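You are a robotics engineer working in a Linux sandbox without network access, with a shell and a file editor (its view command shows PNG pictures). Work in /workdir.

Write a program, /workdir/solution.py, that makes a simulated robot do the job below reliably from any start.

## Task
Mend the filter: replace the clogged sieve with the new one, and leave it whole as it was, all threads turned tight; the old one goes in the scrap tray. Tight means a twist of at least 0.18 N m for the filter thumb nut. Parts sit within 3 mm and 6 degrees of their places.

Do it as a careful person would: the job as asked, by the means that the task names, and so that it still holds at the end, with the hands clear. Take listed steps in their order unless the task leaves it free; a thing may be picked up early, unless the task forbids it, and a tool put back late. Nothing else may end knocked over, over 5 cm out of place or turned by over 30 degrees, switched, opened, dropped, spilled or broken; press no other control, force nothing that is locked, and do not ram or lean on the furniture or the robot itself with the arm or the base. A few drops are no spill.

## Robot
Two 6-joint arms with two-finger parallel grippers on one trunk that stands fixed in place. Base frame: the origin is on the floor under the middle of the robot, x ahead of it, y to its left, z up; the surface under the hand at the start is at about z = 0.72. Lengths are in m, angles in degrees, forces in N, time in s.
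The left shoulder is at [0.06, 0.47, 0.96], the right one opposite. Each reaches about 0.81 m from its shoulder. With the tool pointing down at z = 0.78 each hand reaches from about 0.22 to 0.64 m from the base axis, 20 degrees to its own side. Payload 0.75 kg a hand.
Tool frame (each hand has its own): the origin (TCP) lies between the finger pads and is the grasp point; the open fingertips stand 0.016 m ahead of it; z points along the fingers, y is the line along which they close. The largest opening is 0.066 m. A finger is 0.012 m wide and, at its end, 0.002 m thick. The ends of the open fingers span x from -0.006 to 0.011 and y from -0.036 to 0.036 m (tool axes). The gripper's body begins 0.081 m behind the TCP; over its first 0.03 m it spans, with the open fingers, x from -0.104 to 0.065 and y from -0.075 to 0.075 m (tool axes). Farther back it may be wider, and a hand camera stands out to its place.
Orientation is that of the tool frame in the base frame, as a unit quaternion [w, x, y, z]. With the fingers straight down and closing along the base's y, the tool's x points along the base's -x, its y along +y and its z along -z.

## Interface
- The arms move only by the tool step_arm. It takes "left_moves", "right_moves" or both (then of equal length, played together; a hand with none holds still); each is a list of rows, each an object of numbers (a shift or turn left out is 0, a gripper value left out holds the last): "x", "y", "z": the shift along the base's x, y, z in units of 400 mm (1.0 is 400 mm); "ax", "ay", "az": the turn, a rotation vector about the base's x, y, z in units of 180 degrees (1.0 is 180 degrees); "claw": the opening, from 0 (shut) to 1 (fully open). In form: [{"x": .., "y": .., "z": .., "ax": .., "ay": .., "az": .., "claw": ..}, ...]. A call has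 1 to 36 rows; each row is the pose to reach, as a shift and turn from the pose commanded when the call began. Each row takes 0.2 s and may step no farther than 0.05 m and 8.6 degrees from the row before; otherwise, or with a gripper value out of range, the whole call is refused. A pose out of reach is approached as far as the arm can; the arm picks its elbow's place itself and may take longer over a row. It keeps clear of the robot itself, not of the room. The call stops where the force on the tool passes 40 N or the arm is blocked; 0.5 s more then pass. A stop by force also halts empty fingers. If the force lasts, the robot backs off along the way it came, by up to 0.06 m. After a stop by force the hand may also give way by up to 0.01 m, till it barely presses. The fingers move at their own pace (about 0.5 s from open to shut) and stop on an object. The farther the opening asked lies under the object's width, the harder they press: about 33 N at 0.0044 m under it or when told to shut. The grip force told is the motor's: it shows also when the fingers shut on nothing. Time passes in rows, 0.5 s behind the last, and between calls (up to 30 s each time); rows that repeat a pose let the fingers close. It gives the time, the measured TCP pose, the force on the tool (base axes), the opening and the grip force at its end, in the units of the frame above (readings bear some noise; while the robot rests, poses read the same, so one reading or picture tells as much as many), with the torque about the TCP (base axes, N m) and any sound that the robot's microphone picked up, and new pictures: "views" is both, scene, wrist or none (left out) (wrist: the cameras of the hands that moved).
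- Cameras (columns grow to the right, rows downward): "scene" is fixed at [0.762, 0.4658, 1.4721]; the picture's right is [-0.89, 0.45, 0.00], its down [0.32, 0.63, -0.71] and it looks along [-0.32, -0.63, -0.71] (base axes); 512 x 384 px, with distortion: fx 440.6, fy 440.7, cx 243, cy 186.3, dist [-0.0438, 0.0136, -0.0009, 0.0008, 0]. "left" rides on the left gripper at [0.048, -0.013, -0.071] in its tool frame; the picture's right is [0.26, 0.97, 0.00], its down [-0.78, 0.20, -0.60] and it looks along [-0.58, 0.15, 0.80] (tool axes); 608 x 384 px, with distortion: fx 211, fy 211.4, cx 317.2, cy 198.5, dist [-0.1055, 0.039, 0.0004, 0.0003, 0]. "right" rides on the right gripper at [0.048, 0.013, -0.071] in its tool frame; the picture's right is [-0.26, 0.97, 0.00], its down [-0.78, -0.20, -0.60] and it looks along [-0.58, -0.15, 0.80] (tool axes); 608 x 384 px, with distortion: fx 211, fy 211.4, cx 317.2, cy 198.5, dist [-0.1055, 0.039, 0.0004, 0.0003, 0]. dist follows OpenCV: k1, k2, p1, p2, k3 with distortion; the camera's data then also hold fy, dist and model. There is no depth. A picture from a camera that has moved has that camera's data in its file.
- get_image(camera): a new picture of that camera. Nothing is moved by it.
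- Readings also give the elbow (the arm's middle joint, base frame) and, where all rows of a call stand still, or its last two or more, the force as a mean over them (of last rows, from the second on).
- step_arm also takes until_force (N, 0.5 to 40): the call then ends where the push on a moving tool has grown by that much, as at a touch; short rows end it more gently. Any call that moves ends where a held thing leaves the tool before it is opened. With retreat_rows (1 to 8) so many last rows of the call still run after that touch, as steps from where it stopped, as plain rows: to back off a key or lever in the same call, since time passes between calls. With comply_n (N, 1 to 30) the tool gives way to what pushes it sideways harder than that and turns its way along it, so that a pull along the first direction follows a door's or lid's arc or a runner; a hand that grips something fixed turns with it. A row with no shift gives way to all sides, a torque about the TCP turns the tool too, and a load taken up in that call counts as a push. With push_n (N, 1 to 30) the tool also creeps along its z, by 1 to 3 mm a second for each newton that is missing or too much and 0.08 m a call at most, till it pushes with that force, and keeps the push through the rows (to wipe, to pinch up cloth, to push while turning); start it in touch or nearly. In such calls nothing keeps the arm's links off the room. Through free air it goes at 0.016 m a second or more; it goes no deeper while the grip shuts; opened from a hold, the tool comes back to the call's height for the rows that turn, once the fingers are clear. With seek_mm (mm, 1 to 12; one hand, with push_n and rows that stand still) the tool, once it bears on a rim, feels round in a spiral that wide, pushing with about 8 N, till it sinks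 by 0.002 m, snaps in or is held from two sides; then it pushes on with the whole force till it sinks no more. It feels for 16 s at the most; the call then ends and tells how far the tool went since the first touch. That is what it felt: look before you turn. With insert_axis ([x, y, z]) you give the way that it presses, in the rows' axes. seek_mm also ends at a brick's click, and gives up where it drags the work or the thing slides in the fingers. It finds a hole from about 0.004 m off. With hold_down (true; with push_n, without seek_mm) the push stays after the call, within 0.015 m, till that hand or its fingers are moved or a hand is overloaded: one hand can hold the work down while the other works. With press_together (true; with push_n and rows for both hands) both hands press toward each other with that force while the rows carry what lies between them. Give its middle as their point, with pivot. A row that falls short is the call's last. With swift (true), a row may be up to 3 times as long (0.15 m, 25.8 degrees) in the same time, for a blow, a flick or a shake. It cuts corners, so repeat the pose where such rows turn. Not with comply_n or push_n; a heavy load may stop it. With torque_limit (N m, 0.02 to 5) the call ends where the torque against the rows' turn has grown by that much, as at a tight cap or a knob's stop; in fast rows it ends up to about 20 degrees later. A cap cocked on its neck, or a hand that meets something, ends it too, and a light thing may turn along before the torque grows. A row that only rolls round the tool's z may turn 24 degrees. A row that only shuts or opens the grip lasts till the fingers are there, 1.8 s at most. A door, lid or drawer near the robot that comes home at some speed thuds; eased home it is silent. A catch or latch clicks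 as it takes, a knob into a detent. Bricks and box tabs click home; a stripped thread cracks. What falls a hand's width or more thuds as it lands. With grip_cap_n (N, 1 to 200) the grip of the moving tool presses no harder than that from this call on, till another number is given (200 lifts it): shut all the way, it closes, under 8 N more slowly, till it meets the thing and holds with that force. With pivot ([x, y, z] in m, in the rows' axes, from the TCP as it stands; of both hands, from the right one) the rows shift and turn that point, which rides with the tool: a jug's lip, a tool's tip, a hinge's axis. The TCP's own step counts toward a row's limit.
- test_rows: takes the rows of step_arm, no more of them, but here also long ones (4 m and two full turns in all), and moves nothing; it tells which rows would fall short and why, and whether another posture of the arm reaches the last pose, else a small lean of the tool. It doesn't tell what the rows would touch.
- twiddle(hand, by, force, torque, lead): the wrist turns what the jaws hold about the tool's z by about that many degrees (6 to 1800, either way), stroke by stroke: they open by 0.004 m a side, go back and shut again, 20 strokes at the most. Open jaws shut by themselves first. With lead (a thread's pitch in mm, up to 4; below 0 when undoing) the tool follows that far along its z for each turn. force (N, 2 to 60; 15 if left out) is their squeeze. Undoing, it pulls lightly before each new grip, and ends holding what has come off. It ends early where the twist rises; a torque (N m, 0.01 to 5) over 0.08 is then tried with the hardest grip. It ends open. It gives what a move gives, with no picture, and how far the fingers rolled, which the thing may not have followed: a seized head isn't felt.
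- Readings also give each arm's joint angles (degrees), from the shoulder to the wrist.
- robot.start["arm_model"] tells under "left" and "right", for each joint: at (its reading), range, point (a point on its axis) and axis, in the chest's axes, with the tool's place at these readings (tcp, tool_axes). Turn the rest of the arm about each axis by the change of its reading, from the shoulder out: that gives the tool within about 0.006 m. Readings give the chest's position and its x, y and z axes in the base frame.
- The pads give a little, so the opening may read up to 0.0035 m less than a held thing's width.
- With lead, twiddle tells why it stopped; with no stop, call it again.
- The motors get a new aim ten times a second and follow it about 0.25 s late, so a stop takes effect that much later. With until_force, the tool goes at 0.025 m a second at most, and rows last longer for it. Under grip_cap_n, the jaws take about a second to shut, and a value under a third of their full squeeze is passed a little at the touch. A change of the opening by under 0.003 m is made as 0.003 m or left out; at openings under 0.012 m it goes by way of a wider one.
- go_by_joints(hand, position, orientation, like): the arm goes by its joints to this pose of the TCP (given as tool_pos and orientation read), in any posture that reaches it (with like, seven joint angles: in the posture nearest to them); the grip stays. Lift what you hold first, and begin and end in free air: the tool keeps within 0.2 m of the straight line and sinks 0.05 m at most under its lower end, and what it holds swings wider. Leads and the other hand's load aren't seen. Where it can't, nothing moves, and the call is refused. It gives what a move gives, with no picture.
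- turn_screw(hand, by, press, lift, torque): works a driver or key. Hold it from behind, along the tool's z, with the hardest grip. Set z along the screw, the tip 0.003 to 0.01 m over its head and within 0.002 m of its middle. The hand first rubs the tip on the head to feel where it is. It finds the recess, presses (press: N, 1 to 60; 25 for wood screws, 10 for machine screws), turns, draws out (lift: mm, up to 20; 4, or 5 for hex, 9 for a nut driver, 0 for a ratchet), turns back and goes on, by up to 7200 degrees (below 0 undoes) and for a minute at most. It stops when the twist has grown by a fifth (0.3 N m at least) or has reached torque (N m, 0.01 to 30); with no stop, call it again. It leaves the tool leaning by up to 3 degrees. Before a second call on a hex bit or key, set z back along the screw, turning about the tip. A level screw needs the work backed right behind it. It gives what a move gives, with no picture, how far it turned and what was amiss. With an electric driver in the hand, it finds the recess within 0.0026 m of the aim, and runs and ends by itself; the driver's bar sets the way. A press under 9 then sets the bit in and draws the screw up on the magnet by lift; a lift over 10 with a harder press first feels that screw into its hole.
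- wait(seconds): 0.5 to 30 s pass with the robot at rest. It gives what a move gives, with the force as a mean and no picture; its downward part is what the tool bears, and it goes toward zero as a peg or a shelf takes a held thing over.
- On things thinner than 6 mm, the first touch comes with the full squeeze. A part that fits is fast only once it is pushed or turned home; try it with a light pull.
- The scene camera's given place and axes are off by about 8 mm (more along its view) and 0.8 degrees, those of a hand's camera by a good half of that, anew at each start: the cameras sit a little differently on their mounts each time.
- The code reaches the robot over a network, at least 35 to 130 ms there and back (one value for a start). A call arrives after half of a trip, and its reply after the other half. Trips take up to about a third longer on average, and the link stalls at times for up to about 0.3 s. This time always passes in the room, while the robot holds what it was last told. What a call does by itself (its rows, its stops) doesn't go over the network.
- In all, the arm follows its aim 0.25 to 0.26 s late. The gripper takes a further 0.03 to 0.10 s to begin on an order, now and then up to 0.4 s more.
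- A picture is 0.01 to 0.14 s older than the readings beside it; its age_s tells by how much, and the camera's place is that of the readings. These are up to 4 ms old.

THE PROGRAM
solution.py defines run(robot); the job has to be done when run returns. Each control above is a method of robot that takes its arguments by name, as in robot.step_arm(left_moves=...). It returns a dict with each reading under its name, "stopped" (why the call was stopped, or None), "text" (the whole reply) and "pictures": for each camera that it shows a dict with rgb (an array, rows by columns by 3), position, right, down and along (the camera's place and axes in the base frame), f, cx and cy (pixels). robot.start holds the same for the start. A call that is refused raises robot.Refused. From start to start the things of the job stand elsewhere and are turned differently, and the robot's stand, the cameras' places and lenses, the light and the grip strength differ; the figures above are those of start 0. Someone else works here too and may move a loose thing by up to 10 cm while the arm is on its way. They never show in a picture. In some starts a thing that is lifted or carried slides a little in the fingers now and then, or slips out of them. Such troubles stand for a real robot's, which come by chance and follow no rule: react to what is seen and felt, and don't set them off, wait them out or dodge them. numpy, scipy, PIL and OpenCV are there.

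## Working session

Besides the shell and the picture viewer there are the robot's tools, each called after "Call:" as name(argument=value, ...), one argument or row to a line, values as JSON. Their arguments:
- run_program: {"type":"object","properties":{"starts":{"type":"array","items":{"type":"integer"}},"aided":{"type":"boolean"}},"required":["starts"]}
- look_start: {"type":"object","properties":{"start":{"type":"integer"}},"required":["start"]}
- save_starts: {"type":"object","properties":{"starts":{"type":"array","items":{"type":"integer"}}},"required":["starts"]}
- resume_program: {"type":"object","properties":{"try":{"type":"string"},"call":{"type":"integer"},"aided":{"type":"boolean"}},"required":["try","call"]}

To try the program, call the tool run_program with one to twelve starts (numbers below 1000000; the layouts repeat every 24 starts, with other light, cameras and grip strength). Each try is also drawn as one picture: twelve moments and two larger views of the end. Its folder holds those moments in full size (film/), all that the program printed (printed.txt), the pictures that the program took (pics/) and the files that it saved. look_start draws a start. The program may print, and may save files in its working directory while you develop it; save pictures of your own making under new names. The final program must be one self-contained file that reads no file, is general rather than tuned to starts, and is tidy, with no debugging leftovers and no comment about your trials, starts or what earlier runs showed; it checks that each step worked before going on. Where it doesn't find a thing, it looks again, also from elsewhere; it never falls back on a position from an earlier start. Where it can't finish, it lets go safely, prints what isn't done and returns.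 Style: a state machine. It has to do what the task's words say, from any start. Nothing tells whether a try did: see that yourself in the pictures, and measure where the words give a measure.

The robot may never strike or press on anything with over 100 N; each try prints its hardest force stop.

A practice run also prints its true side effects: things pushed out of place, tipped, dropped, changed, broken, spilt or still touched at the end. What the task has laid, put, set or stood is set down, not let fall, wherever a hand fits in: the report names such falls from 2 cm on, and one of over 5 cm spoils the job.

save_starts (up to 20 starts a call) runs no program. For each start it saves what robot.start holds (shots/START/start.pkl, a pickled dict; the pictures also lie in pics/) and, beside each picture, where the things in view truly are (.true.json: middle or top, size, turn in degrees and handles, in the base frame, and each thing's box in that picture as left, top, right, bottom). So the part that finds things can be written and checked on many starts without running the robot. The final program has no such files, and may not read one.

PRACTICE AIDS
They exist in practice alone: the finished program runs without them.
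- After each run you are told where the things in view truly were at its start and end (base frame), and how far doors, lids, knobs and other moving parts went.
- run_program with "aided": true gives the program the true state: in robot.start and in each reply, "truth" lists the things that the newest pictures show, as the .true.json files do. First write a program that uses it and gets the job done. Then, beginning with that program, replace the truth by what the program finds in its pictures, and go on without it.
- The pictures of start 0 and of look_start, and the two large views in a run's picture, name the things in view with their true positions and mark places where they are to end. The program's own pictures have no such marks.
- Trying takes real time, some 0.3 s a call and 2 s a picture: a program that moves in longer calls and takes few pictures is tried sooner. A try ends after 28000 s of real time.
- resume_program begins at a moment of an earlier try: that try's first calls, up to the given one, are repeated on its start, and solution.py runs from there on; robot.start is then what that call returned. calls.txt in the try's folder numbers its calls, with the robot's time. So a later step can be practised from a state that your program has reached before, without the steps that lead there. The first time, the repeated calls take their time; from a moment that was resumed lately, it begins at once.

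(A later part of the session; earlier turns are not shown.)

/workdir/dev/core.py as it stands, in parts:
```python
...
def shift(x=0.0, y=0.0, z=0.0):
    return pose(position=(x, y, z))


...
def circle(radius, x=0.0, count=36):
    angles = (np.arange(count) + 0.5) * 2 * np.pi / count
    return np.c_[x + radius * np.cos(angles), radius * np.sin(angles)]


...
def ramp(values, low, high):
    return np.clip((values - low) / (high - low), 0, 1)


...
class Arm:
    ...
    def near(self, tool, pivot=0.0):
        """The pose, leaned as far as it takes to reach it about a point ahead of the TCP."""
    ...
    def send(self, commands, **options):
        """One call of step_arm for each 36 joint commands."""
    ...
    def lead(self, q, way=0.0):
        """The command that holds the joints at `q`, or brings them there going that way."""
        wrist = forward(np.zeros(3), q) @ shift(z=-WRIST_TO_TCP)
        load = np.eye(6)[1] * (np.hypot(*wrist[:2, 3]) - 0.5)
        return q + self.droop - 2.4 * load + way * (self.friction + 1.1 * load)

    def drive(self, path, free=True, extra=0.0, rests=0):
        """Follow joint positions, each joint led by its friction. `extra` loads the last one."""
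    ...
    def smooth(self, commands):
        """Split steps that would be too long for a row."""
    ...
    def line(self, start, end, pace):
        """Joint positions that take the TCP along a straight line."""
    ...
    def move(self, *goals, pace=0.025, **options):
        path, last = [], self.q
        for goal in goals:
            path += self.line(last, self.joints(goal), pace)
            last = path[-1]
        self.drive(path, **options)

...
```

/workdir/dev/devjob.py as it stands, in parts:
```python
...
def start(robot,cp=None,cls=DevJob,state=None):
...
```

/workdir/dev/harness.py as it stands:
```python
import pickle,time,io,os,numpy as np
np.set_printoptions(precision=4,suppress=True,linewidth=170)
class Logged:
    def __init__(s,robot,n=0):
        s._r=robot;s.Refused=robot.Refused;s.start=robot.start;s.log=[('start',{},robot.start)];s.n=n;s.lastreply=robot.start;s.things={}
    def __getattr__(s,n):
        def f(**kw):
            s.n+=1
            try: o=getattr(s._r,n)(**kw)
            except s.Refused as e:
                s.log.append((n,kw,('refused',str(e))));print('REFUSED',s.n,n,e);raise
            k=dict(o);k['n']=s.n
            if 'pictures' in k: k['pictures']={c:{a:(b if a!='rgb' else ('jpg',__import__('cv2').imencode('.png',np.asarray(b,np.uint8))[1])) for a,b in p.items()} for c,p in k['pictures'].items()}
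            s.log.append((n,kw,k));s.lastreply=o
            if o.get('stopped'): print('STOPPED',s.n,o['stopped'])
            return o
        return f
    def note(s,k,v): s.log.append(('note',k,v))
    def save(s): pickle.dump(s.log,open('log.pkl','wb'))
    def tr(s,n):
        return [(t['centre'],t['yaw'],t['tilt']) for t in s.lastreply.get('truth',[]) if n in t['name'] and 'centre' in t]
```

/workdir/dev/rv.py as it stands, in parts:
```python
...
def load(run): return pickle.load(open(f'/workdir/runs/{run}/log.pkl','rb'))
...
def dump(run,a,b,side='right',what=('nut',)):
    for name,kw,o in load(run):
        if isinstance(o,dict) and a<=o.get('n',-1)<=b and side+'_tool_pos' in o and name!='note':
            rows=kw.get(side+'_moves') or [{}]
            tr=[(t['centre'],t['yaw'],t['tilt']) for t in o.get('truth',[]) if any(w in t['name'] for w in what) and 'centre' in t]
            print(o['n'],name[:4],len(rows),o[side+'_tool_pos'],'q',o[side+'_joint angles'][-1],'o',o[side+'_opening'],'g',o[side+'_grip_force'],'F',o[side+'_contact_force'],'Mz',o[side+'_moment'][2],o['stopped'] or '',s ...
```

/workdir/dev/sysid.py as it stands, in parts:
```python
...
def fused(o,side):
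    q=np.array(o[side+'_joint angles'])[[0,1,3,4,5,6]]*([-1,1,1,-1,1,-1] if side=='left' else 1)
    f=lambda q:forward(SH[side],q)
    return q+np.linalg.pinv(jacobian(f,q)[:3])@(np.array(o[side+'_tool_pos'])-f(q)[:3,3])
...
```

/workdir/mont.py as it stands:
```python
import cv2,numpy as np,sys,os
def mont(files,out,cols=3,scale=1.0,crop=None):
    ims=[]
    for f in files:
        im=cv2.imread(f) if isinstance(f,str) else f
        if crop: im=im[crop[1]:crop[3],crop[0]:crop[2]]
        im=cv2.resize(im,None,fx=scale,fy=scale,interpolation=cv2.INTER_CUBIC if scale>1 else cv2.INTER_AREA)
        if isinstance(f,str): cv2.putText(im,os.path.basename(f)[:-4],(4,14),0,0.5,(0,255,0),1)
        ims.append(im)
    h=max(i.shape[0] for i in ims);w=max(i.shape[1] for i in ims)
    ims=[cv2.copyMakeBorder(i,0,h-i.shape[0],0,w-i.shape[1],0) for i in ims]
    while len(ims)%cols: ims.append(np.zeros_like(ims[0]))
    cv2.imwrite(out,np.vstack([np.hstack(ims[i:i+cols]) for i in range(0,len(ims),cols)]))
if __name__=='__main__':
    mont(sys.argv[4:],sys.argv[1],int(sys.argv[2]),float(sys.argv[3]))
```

```bash
cd /workdir && cat > solution.py <<'E'
import sys;sys.path.insert(0,'/workdir/dev')
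from devjob import *
from sysid import fused
class J(DevJob):
    def test(s):
        a=s.arm;Q=lambda:fused(a.reply,a.side)
        a.move(a.near(shift(z=.12)@a.tool));out={}
        q=np.array([-20,25,85,0,68,0],float);a.drive(a.line(a.q,q,.025))
        c0=a.lead(q);a.send(a.smooth([c0]*3))
        for j in (5,4,2,0):
            out[j]=[]
            for k in list(range(30))+list(range(30,-1,-1)):
                c=c0.copy();c[j]+=k*.1;a.send([c]);out[j].append(np.r_[c,Q()])
        pickle.dump(out,open('ramp.pkl','wb'))
def run(robot): start(robot,cls=J,cp='024_start7/cp/0426_fit.pkl',state='test')
E
cat > dev/plot.py <<'E'
import cv2,numpy as np
COL=[(0,0,0),(0,0,220),(0,150,0),(220,0,0),(0,160,220),(200,0,200)]
def plot(series,title='',w=600,h=400,lines=True):
    im=np.full((h,w,3),255,np.uint8);A=np.concatenate([np.c_[x,y] for x,y in series]);lo,hi=A.min(0),A.max(0);hi=np.maximum(hi,lo+1e-9)
    f=lambda x,y:(int(45+(x-lo[0])/(hi[0]-lo[0])*(w-55)),int(h-25-(y-lo[1])/(hi[1]-lo[1])*(h-50)))
    for t in np.linspace(0,1,6):
        x,y=lo+t*(hi-lo);cv2.line(im,f(x,lo[1]),f(x,hi[1]),(225,)*3);cv2.line(im,f(lo[0],y),f(hi[0],y),(225,)*3)
        cv2.putText(im,'%.2f'%x,(f(x,lo[1])[0]-22,h-8),0,.4,0);cv2.putText(im,'%.2f'%y,(0,f(lo[0],y)[1]+4),0,.4,0)
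    for k,(x,y) in enumerate(series):
        p=np.array([f(a,b) for a,b in zip(x,y)])
        if lines: cv2.polylines(im,[p],False,COL[k%6],1,cv2.LINE_AA)
        for a in p: cv2.circle(im,tuple(map(int,a)),2,COL[k%6],-1)
    cv2.putText(im,title,(50,16),0,.5,0);return im
E
```

```text
(no output)
```

Call:
resume_program(
  try="024_start7",
  call=426,
)

```text
start 7: the program ran to its end; ended at 732 s after 247 calls; force stops 0; side effects: sf sieve is still touched; picture: runs/030_start7/film.png
truly, at the start (base frame, m): filter housing middle [0.551, 0.116, 0.78], turned -103.0 degrees; new sieve middle [0.467, 0.393, 0.755], turned -90.0 degrees; baffle ring middle [0.54, 0.119, 0.775], turned -103.0 degrees; filter dome middle [0.54, 0.119, 0.782], turned -103.0 degrees; clamp bar middle [0.54, 0.119, 0.81], turned -103.0 degrees; filter thumb nut middle [0.554, 0.177, 0.823], turned -103.0 degrees; filter thumb nut middle [0.527, 0.06, 0.823], turned -103.0 degrees; scrap tray top [0.488, -0.062, 0.732], turned -90.0 degrees; scrap tray middle [0.488, -0.062, 0.74], turned -90.0 degrees; filter service board middle [0.468, 0.153, 0.724], turned -90.0 degrees; filter leaflet middle [0.76, 0.115, 0.853], turned -90.0 degrees
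truly, at the end (base frame, m): filter housing middle [0.55, 0.116, 0.78], turned -104.0 degrees; new sieve middle [0.505, 0.317, 0.884], turned -98.0 degrees; baffle ring middle [0.55, 0.287, 0.736], turned -66.0 degrees; filter dome middle [0.436, 0.318, 0.766], turned -109.0 degrees; clamp bar middle [0.394, 0.128, 0.734], turned -75.0 degrees; filter thumb nut middle [0.569, 0.361, 0.735], turned 48.0 degrees; filter thumb nut middle [0.375, -0.005, 0.735], turned -43.0 degrees; clogged sieve middle [0.465, -0.027, 0.759], turned -135.0 degrees; scrap tray top [0.489, -0.063, 0.732], turned -90.0 degrees; filter service board middle [0.468, 0.152, 0.724], turned -90.0 degrees; filter leaflet middle [0.76, 0.115, 0.853], turned -90.0 degrees; scrap tray middle [0.489, -0.063, 0.74], turned -90.0 degrees
== 426 t545 test new sieve +0.00 [0s]
```

```bash
cd /workdir && python - <<'E'
import sys;sys.path.insert(0,'dev')
from rv import *
from plot import *
D=pickle.load(open('runs/030_start7/ramp.pkl','rb'));ims=[]
for j,A in D.items():
    A=np.array(A);A=A-A[0]
    ims.append(plot([(A[:,j],A[:,6+k]) for k in range(6)],'joint %d (k r g b o m)'%j))
mont(ims,'tmp/a.png',2,1)
E
```

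```text
(no output)
```

View /workdir/tmp/a.png

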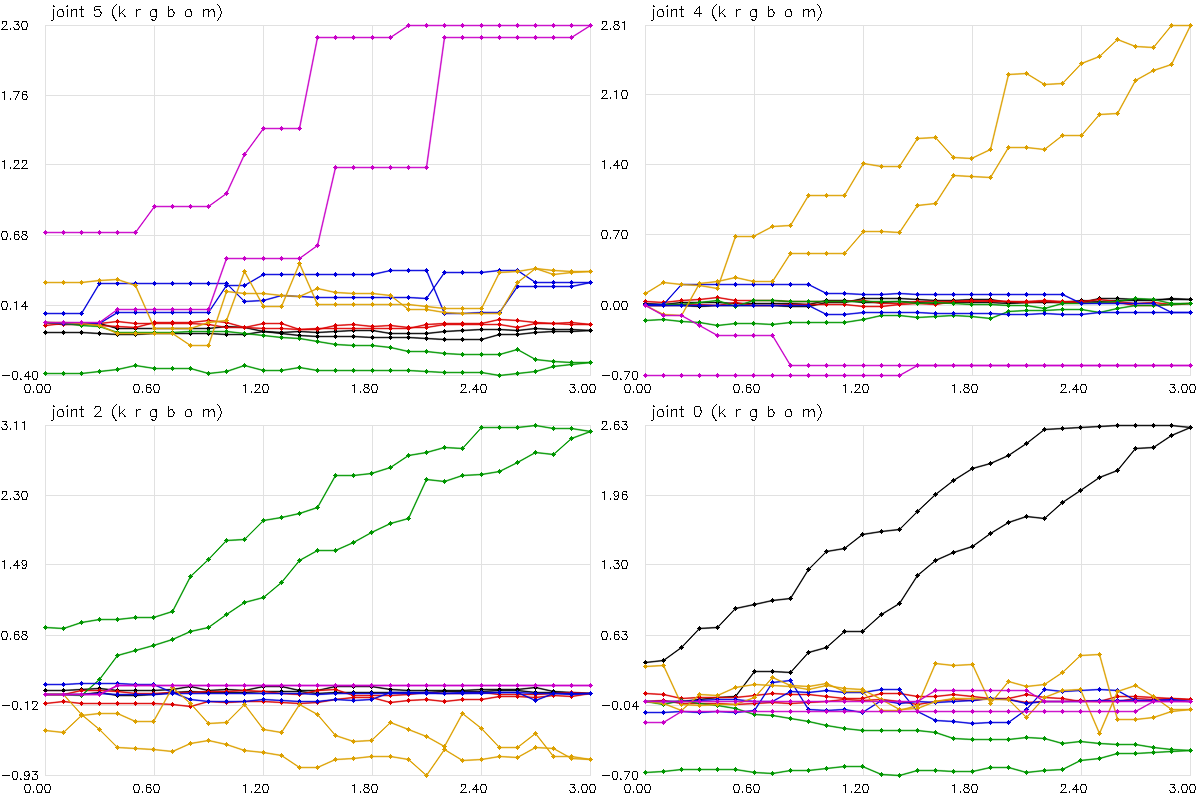

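```bash
cd /workdir && wc -l src/*.py dev/*.py && cat src/10_geometry.py src/40_arm.py
```

```text
   131 src/10_geometry.py
   352 src/20_vision.py
   178 src/30_parts.py
   263 src/40_arm.py
   210 src/50_scene.py
   468 src/60_job.py
    15 dev/a1.py
    23 dev/a2.py
    45 dev/a3.py
    26 dev/a4.py
    45 dev/a5.py
    38 dev/a6.py
    39 dev/arm0.py
  1602 dev/core.py
    47 dev/devjob.py
    81 dev/exp.py
    21 dev/harness.py
    41 dev/kin.py
    40 dev/kin0.py
    52 dev/lg.py
    43 dev/plan.py
    13 dev/plot.py
    39 dev/rv.py
    41 dev/sysid.py
   138 dev/vis.py
  3991 total
import itertools
from dataclasses import dataclass, replace
from functools import cached_property

import cv2
import numpy as np
from scipy.optimize import least_squares
from scipy.spatial.transform import Rotation

# --------------------------------------------------------------------------------------
# Geometry. Poses are 4 x 4 matrices, lengths are metres, angles are degrees.
# --------------------------------------------------------------------------------------

UP = np.array([0.0, 0.0, 1.0])


def pose(rotation=np.eye(3), position=(0, 0, 0)):
    matrix = np.eye(4)
    matrix[:3, :3], matrix[:3, 3] = rotation, position
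    return matrix


def shift(x=0.0, y=0.0, z=0.0):
    return pose(position=(x, y, z))


def rot_y(angle):
    c, s = np.cos(np.radians(angle)), np.sin(np.radians(angle))
    return np.array([[c, 0, s], [0, 1, 0], [-s, 0, c]])


def rot_z(angle):
    c, s = np.cos(np.radians(angle)), np.sin(np.radians(angle))
    return np.array([[c, -s, 0], [s, c, 0], [0, 0, 1]])


def from_vector(turn):
    return Rotation.from_rotvec(turn, degrees=True).as_matrix()


def to_vector(rotation):
    return Rotation.from_matrix(rotation).as_rotvec(degrees=True)


def twist(values):
    """The pose for three shifts and a rotation vector."""
    return pose(from_vector(values[3:]), values[:3])


def untwist(matrix):
    return np.r_[matrix[:3, 3], to_vector(matrix[:3, :3])]


def inverse(matrix):
    return pose(matrix[:3, :3].T, -matrix[:3, :3].T @ matrix[:3, 3])


def apply(matrix, points):
    return np.asarray(points) @ matrix[:3, :3].T + matrix[:3, 3]


def unit(vectors):
    return vectors / np.maximum(np.linalg.norm(vectors, axis=-1, keepdims=True), 1e-12)


def heading(vector):
    return float(np.degrees(np.arctan2(vector[1], vector[0])))


def wrap(angle, period=360.0):
    return (angle + period / 2) % period - period / 2


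def tilt(matrix):
    return float(np.degrees(np.arccos(np.clip(matrix[2, 2], -1, 1))))


def levelled(matrix, point, height):
    """The upright pose at this height that agrees with `matrix` at one of its points."""
    result = pose(rot_z(heading(matrix[:3, 0])), (0, 0, height))
    result[:2, 3] = (apply(matrix, point) - apply(result, point))[:2]
    return result


def apart(a, b):
    """The level distance between two poses."""
    return float(np.linalg.norm(a[:2, 3] - b[:2, 3]))


def hand_pose(position, yaw, lean=0.0):
    """Fingers down, the camera looking towards `yaw`, the tips swung that way by `lean`."""
    return pose(rot_z(yaw) @ rot_y(180 - lean), position)


# The arm: base turn, shoulder, elbow, forearm roll, wrist pitch, wrist roll.
UPPER_ARM = np.array([0.0595, 0.0, 0.3])
FOREARM = 0.3
WRIST_TO_TCP = 0.1998
REACH = 0.590


def forward(shoulder, q):
    upper = rot_z(q[0]) @ rot_y(q[1])
    fore = upper @ rot_y(q[2])
    hand = fore @ rot_z(q[3]) @ rot_y(q[4]) @ rot_z(q[5])
    return pose(hand, shoulder + upper @ UPPER_ARM + fore[:, 2] * FOREARM
                + hand[:, 2] * WRIST_TO_TCP)


def backward(shoulder, tool):
    wrist = tool[:3, 3] - tool[:3, 2] * WRIST_TO_TCP - shoulder
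    upper, crook = np.linalg.norm(UPPER_ARM), np.arctan2(UPPER_ARM[0], UPPER_ARM[2])
    bend = np.arccos(np.clip((wrist @ wrist - upper ** 2 - FOREARM ** 2)
                             / (2 * upper * FOREARM), -1, 1))
    rise = (np.arctan2(np.hypot(*wrist[:2]), wrist[2])
            - np.arctan2(FOREARM * np.sin(bend), upper + FOREARM * np.cos(bend)))
    base, pitch, elbow = heading(wrist), np.degrees(rise - crook), np.degrees(bend + crook)
    rest = (rot_z(base) @ rot_y(pitch + elbow)).T @ tool[:3, :3]
    return np.array([base, pitch, elbow, heading(rest[:2, 2]), tilt(rest),
                     heading((-rest[2, 0], rest[2, 1]))])


def jacobian(kinematics, q, point=np.zeros(3)):
    """Motion of a point of the tool, and the tool's turn, for one degree of each joint."""
    here = kinematics(q)
    columns = []
    for step in np.eye(6) * 0.01:
        there = kinematics(q + step)
        columns.append(np.r_[apply(there, point) - apply(here, point),
                             to_vector(there[:3, :3] @ here[:3, :3].T)] / 0.01)
    return np.array(columns).T


# --------------------------------------------------------------------------------------
# The arms: calibration against the pictures, and moves that allow for the joints' friction.
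# --------------------------------------------------------------------------------------

FULL_OPENING = 0.066
STIFFNESS = np.radians([80.0, 80.0, 80.0, 25.0, 25.0, 12.0])    # N m for each degree
SCATTER = np.array([0.1, 0.15, 0.2, 0.12, 0.12, 0.15])          # of each joint's move


class Interrupted(Exception):
    """The robot ended a move early."""


class Arm:
    def __init__(self, robot, side):
        self.robot, self.side, self.reply = robot, side, robot.start
        self.shoulder = np.array([0.06, 0.47 if side == "left" else -0.47, 0.96])
        self.command, self.anchored = self.q, False
        self.droop = np.array([0.0, -1.2, -0.5, 0.0, 0.05, 0.0])
        self.friction = np.array([0.28, 0.77, 0.38, 0.17, 0.16, 0.33])
        self.claw = FULL_OPENING
        self.mount = inverse(self.read) @ Shot(robot.start["pictures"][side]).camera
        self.errors = np.zeros(15)      # joint zeros, shift of the base, twist of the camera

    # ---- readings

    @property
    def read(self):
        w, x, y, z = self.reply[self.side + "_orientation"]
        return pose(Rotation.from_quat([x, y, z, w]).as_matrix(),
                    self.reply[self.side + "_tool_pos"])

    @property
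    def q(self):
        return backward(self.shoulder, self.read)

    @property
    def opening(self):
        return self.reply[self.side + "_opening"]

    @property
    def tool(self):
        return self.tool_at(self.q)

    def tool_at(self, q, errors=None):
        errors = self.errors if errors is None else errors
        return forward(self.shoulder + errors[6:9], q + errors[:6])

    def camera_at(self, q, errors=None):
        errors = self.errors if errors is None else errors
        return self.tool_at(q, errors) @ self.mount @ twist(errors[9:])

    def joints(self, tool):
        q = backward(self.shoulder + self.errors[6:9], tool) - self.errors[:6]
        q[5] = wrap(q[5])
        return q

    def distance(self, place):
        return float(np.linalg.norm(place[:2, 3] - self.shoulder[:2]))

    def stretch(self, tool):
        """How far the wrist is from the shoulder."""
        return np.linalg.norm(apply(tool, (0, 0, -WRIST_TO_TCP)) - self.shoulder - self.errors[6:9])

    def reaches(self, tool):
        if self.stretch(tool) > REACH:
            return False
        q = self.joints(tool)
        tcp, back = apply(forward(self.shoulder, q), [(0, 0, 0), (-0.104, 0, -0.1)])
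        clear_of_trunk = min(tcp[0] - 0.265, back[0] - 0.186) > -0.3 * (tcp[2] - TABLE_TOP - 0.02)
        return (clear_of_trunk and q[1] < 67 and q[2] < 150 and abs(q[3]) < 80
                and 12 < q[4] < 120 and abs(q[5]) < 166)

    def near(self, tool, pivot=0.0):
        """The pose, leaned as far as it takes to reach it about a point ahead of the TCP."""
        point = apply(tool, (0, 0, pivot))
        axis = rot_z(heading(point - self.shoulder))[:, 1]
        for lean in np.arange(0, 60, 1.0):
            leaned = pose(from_vector(-lean * axis) @ tool[:3, :3], point) @ shift(z=-pivot)
            if self.stretch(leaned) < REACH - 0.002:
                break
        return leaned

    def viewpoint(self, point, distance, roll=0.0, lean=0.0):
        """A pose in which the fingers point at a place."""
        tool = hand_pose(point, heading(point - self.shoulder), lean)
        return self.near(tool @ pose(rot_z(roll), (0, 0, -distance)), distance)

    def look(self):
        picture = self.robot.get_image(camera=self.side)["pictures"][self.side]
        shot = Shot(picture)
        shot.camera = self.camera_at(self.q)
        return shot

    def hide_fingers(self, shot):
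        for side in (-1, 1):
            corners = [finger_corners(side, self.opening, back) for back in (0, 0.03, 0.06)]
            shot.hide(apply(self.tool, np.concatenate(corners)), 4)
        return shot

    # ---- moves

    def send(self, commands, **options):
        """One call of step_arm for each 36 joint commands."""
        for first in range(0, len(commands), 36):
            origin, rows = forward(self.shoulder, self.command), []
            for command in commands[first:first + 36]:
                goal = forward(self.shoulder, command)
                values = np.r_[(goal[:3, 3] - origin[:3, 3]) / 0.4,
                               to_vector(goal[:3, :3] @ origin[:3, :3].T) / 180,
                               np.clip(self.claw / FULL_OPENING, 0, 1)]
                rows.append(dict(zip(("x", "y", "z", "ax", "ay", "az", "claw"), values.tolist())))
            self.reply = self.robot.step_arm(**{self.side + "_moves": rows}, **options)
            self.command = np.array(command)
            if self.reply["stopped"] or "out of reach" in self.reply["text"]:
                self.command, self.anchored = self.q, False
                if self.reply["stopped"] or np.abs(self.q - command).max() > 4:
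                    raise Interrupted(self.reply["stopped"] or "a pose was out of reach")

    def anchor(self):
        """Command the present pose outright, so that later rows start from a known one."""
        command = self.lead(self.q)
        goal = forward(self.shoulder, command)
        x, y, z, w = Rotation.from_matrix(goal[:3, :3]).as_quat().tolist()
        try:
            self.reply = self.robot.go_by_joints(
                hand=self.side, position=goal[:3, 3].tolist(), orientation=[w, x, y, z],
                like=self.reply[self.side + "_joint angles"])
        except self.robot.Refused:
            return
        self.command, self.anchored = command, not self.reply["stopped"]

    def lead(self, q, way=0.0):
        """The command that holds the joints at `q`, or brings them there going that way."""
        wrist = forward(np.zeros(3), q) @ shift(z=-WRIST_TO_TCP)
        load = np.eye(6)[1] * (np.hypot(*wrist[:2, 3]) - 0.5)
        return q + self.droop - 2.4 * load + way * (self.friction + 1.1 * load)

    def drive(self, path, free=True, extra=0.0, rests=0):
        """Follow joint positions, each joint led by its friction. `extra` loads the last one."""
        if not self.anchored:
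            self.anchor()
        position, way, commands = self.q, np.zeros(6), []
        for goal in path:
            moves = np.abs(goal - position) > 0.04
            way = np.where(moves, np.sign(goal - position), way)
            position = np.where(moves, goal, position)
            commands.append(self.lead(position, way))
        commands[-1] = commands[-1] + extra
        self.send(self.smooth(commands) + commands[-1:] * rests)
        if free:
            surprise = np.clip(np.where(way != 0, position - self.q, 0), -0.6, 0.6)
            self.droop += 0.12 * surprise
            self.friction = np.clip(self.friction + 0.12 * way * surprise, 0.08, 1.4)

    def smooth(self, commands):
        """Split steps that would be too long for a row."""
        result, last = [], self.command
        for command in commands:
            step = untwist(inverse(forward(self.shoulder, last)) @ forward(self.shoulder, command))
            only_rolls = np.abs(command - last)[:5].max() < 1e-9
            turn = max(np.linalg.norm(step[3:]), abs(command[5] - last[5]))
            count = int(np.ceil(max(np.linalg.norm(step[:3]) / 0.04,
                                    turn / (22 if only_rolls else 7.5), 1)))
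            result += [last + (command - last) * (k + 1) / count for k in range(count)]
            last = command
        return result

    def line(self, start, end, pace):
        """Joint positions that take the TCP along a straight line."""
        a, b = self.tool_at(start), self.tool_at(end)
        count = int(np.ceil(max(np.linalg.norm(a[:3, 3] - b[:3, 3]) / pace,
                                np.abs(end - start).max() / 7, 1)))
        path = []
        for share in np.arange(1, count + 1) / count:
            q = start + share * (end - start)
            tool = pose(self.tool_at(q)[:3, :3], a[:3, 3] + share * (b[:3, 3] - a[:3, 3]))
            path.append(self.joints(tool))
            path[-1][5] = q[5] + wrap(path[-1][5] - q[5])
        return path

    def move(self, *goals, pace=0.025, **options):
        path, last = [], self.q
        for goal in goals:
            path += self.line(last, self.joints(goal), pace)
            last = path[-1]
        self.drive(path, **options)

    def settle(self, goal, level=0.0006, height=0.001, turn=1.0, point=np.zeros(3), tries=10):
        """Creep up on a pose, each time with the joints that promise the least error."""
        scale = 1 / np.array([level, level, height, turn, turn, turn])
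        subsets = np.array(list(itertools.product((False, True), repeat=6))[1:])
        for attempt in range(tries + 1):
            tool = self.tool
            error = scale * np.r_[apply(goal, point) - apply(tool, point),
                                  to_vector(goal[:3, :3] @ tool[:3, :3].T)]
            worst = max(np.hypot(*error[:2]), abs(error[2]), np.hypot(*error[3:5]), abs(error[5]))
            if worst < 1 or attempt == tries:
                return worst
            rates = scale[:, None] * jacobian(self.tool_at, self.q, point)
            choices = []
            for subset in subsets:
                step = np.zeros(6)
                step[subset] = np.linalg.lstsq(rates[:, subset], error, rcond=None)[0]
                scatter = ((rates * SCATTER)[:, subset] ** 2).sum()
                cost = ((error - rates @ step) ** 2).sum() + 0.15 * scatter
                choices.append((cost + 0.05 * (step ** 2).sum(), step))
            self.drive([self.q + min(choices, key=lambda choice: choice[0])[1]])

    def roll(self, angle, **options):
        """Turn the wrist alone to this reading."""
        command = self.command.copy()
        command[5] = angle
        self.send(self.smooth([command]), **options)

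    def grip(self, opening, **options):
        """Open or shut the fingers while the arm pushes on nothing."""
        self.claw = opening
        self.send(self.smooth([self.lead(self.q)] * 3), **options)

    def clamp(self, force):
        """Shut the fingers with this force and wait for them; returns the opening."""
        for _ in range(5):
            before = self.opening
            self.grip(0.0, grip_cap_n=float(force))
            pressing = self.reply[self.side + "_grip_force"] > 0.6 * force
            if pressing and (force > 30 or abs(self.opening - before) < 0.001):
                break
        return self.opening

    # ---- calibration

    def calibrate(self, sightings, mounts, housing, leeway):
        """Find the arm's errors and the housing's pose that explain the pictures best.

        sightings: (joints, the housing's pose in the camera's frame, information)
        mounts: (the tool's pose in the camera's frame, information)
        leeway: how far the housing may be from where it is believed to be
        """
        likely = np.r_[3, 1.0, 1.0, 4, 4, 4, 0.006, 0.006, 0.004, [0.006] * 3, [0.6] * 3]
        floor = np.diag([0.0003] * 3 + [0.1] * 3) ** 2

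        def whiten(information):
            covariance = 4 * np.linalg.inv(information + np.diag([1e3] * 3 + [1e-3] * 3)) + floor
            return np.linalg.cholesky(np.linalg.inv(covariance)).T

        def unpack(x):
            offset = leeway * x[15:]
            return x[:15] * likely, housing @ pose(rot_z(500 * offset[2]), (*offset[:2], 0))

        def residuals(x):
            errors, place = unpack(x)
            misses = [inverse(self.camera_at(q, errors) @ seen) @ place for q, seen, _ in sightings]
            misses += [inverse(self.mount @ twist(errors[9:]) @ seen) for seen, _ in mounts]
            return np.concatenate([x] + [w @ untwist(miss) for w, miss in zip(weights, misses)])

        weights = [whiten(entry[-1]) for entry in sightings + mounts]
        self.errors, place = unpack(least_squares(
            residuals, np.r_[self.errors / likely, 0, 0, 0], loss="soft_l1", f_scale=2,
            max_nfev=40).x)
        return place
```

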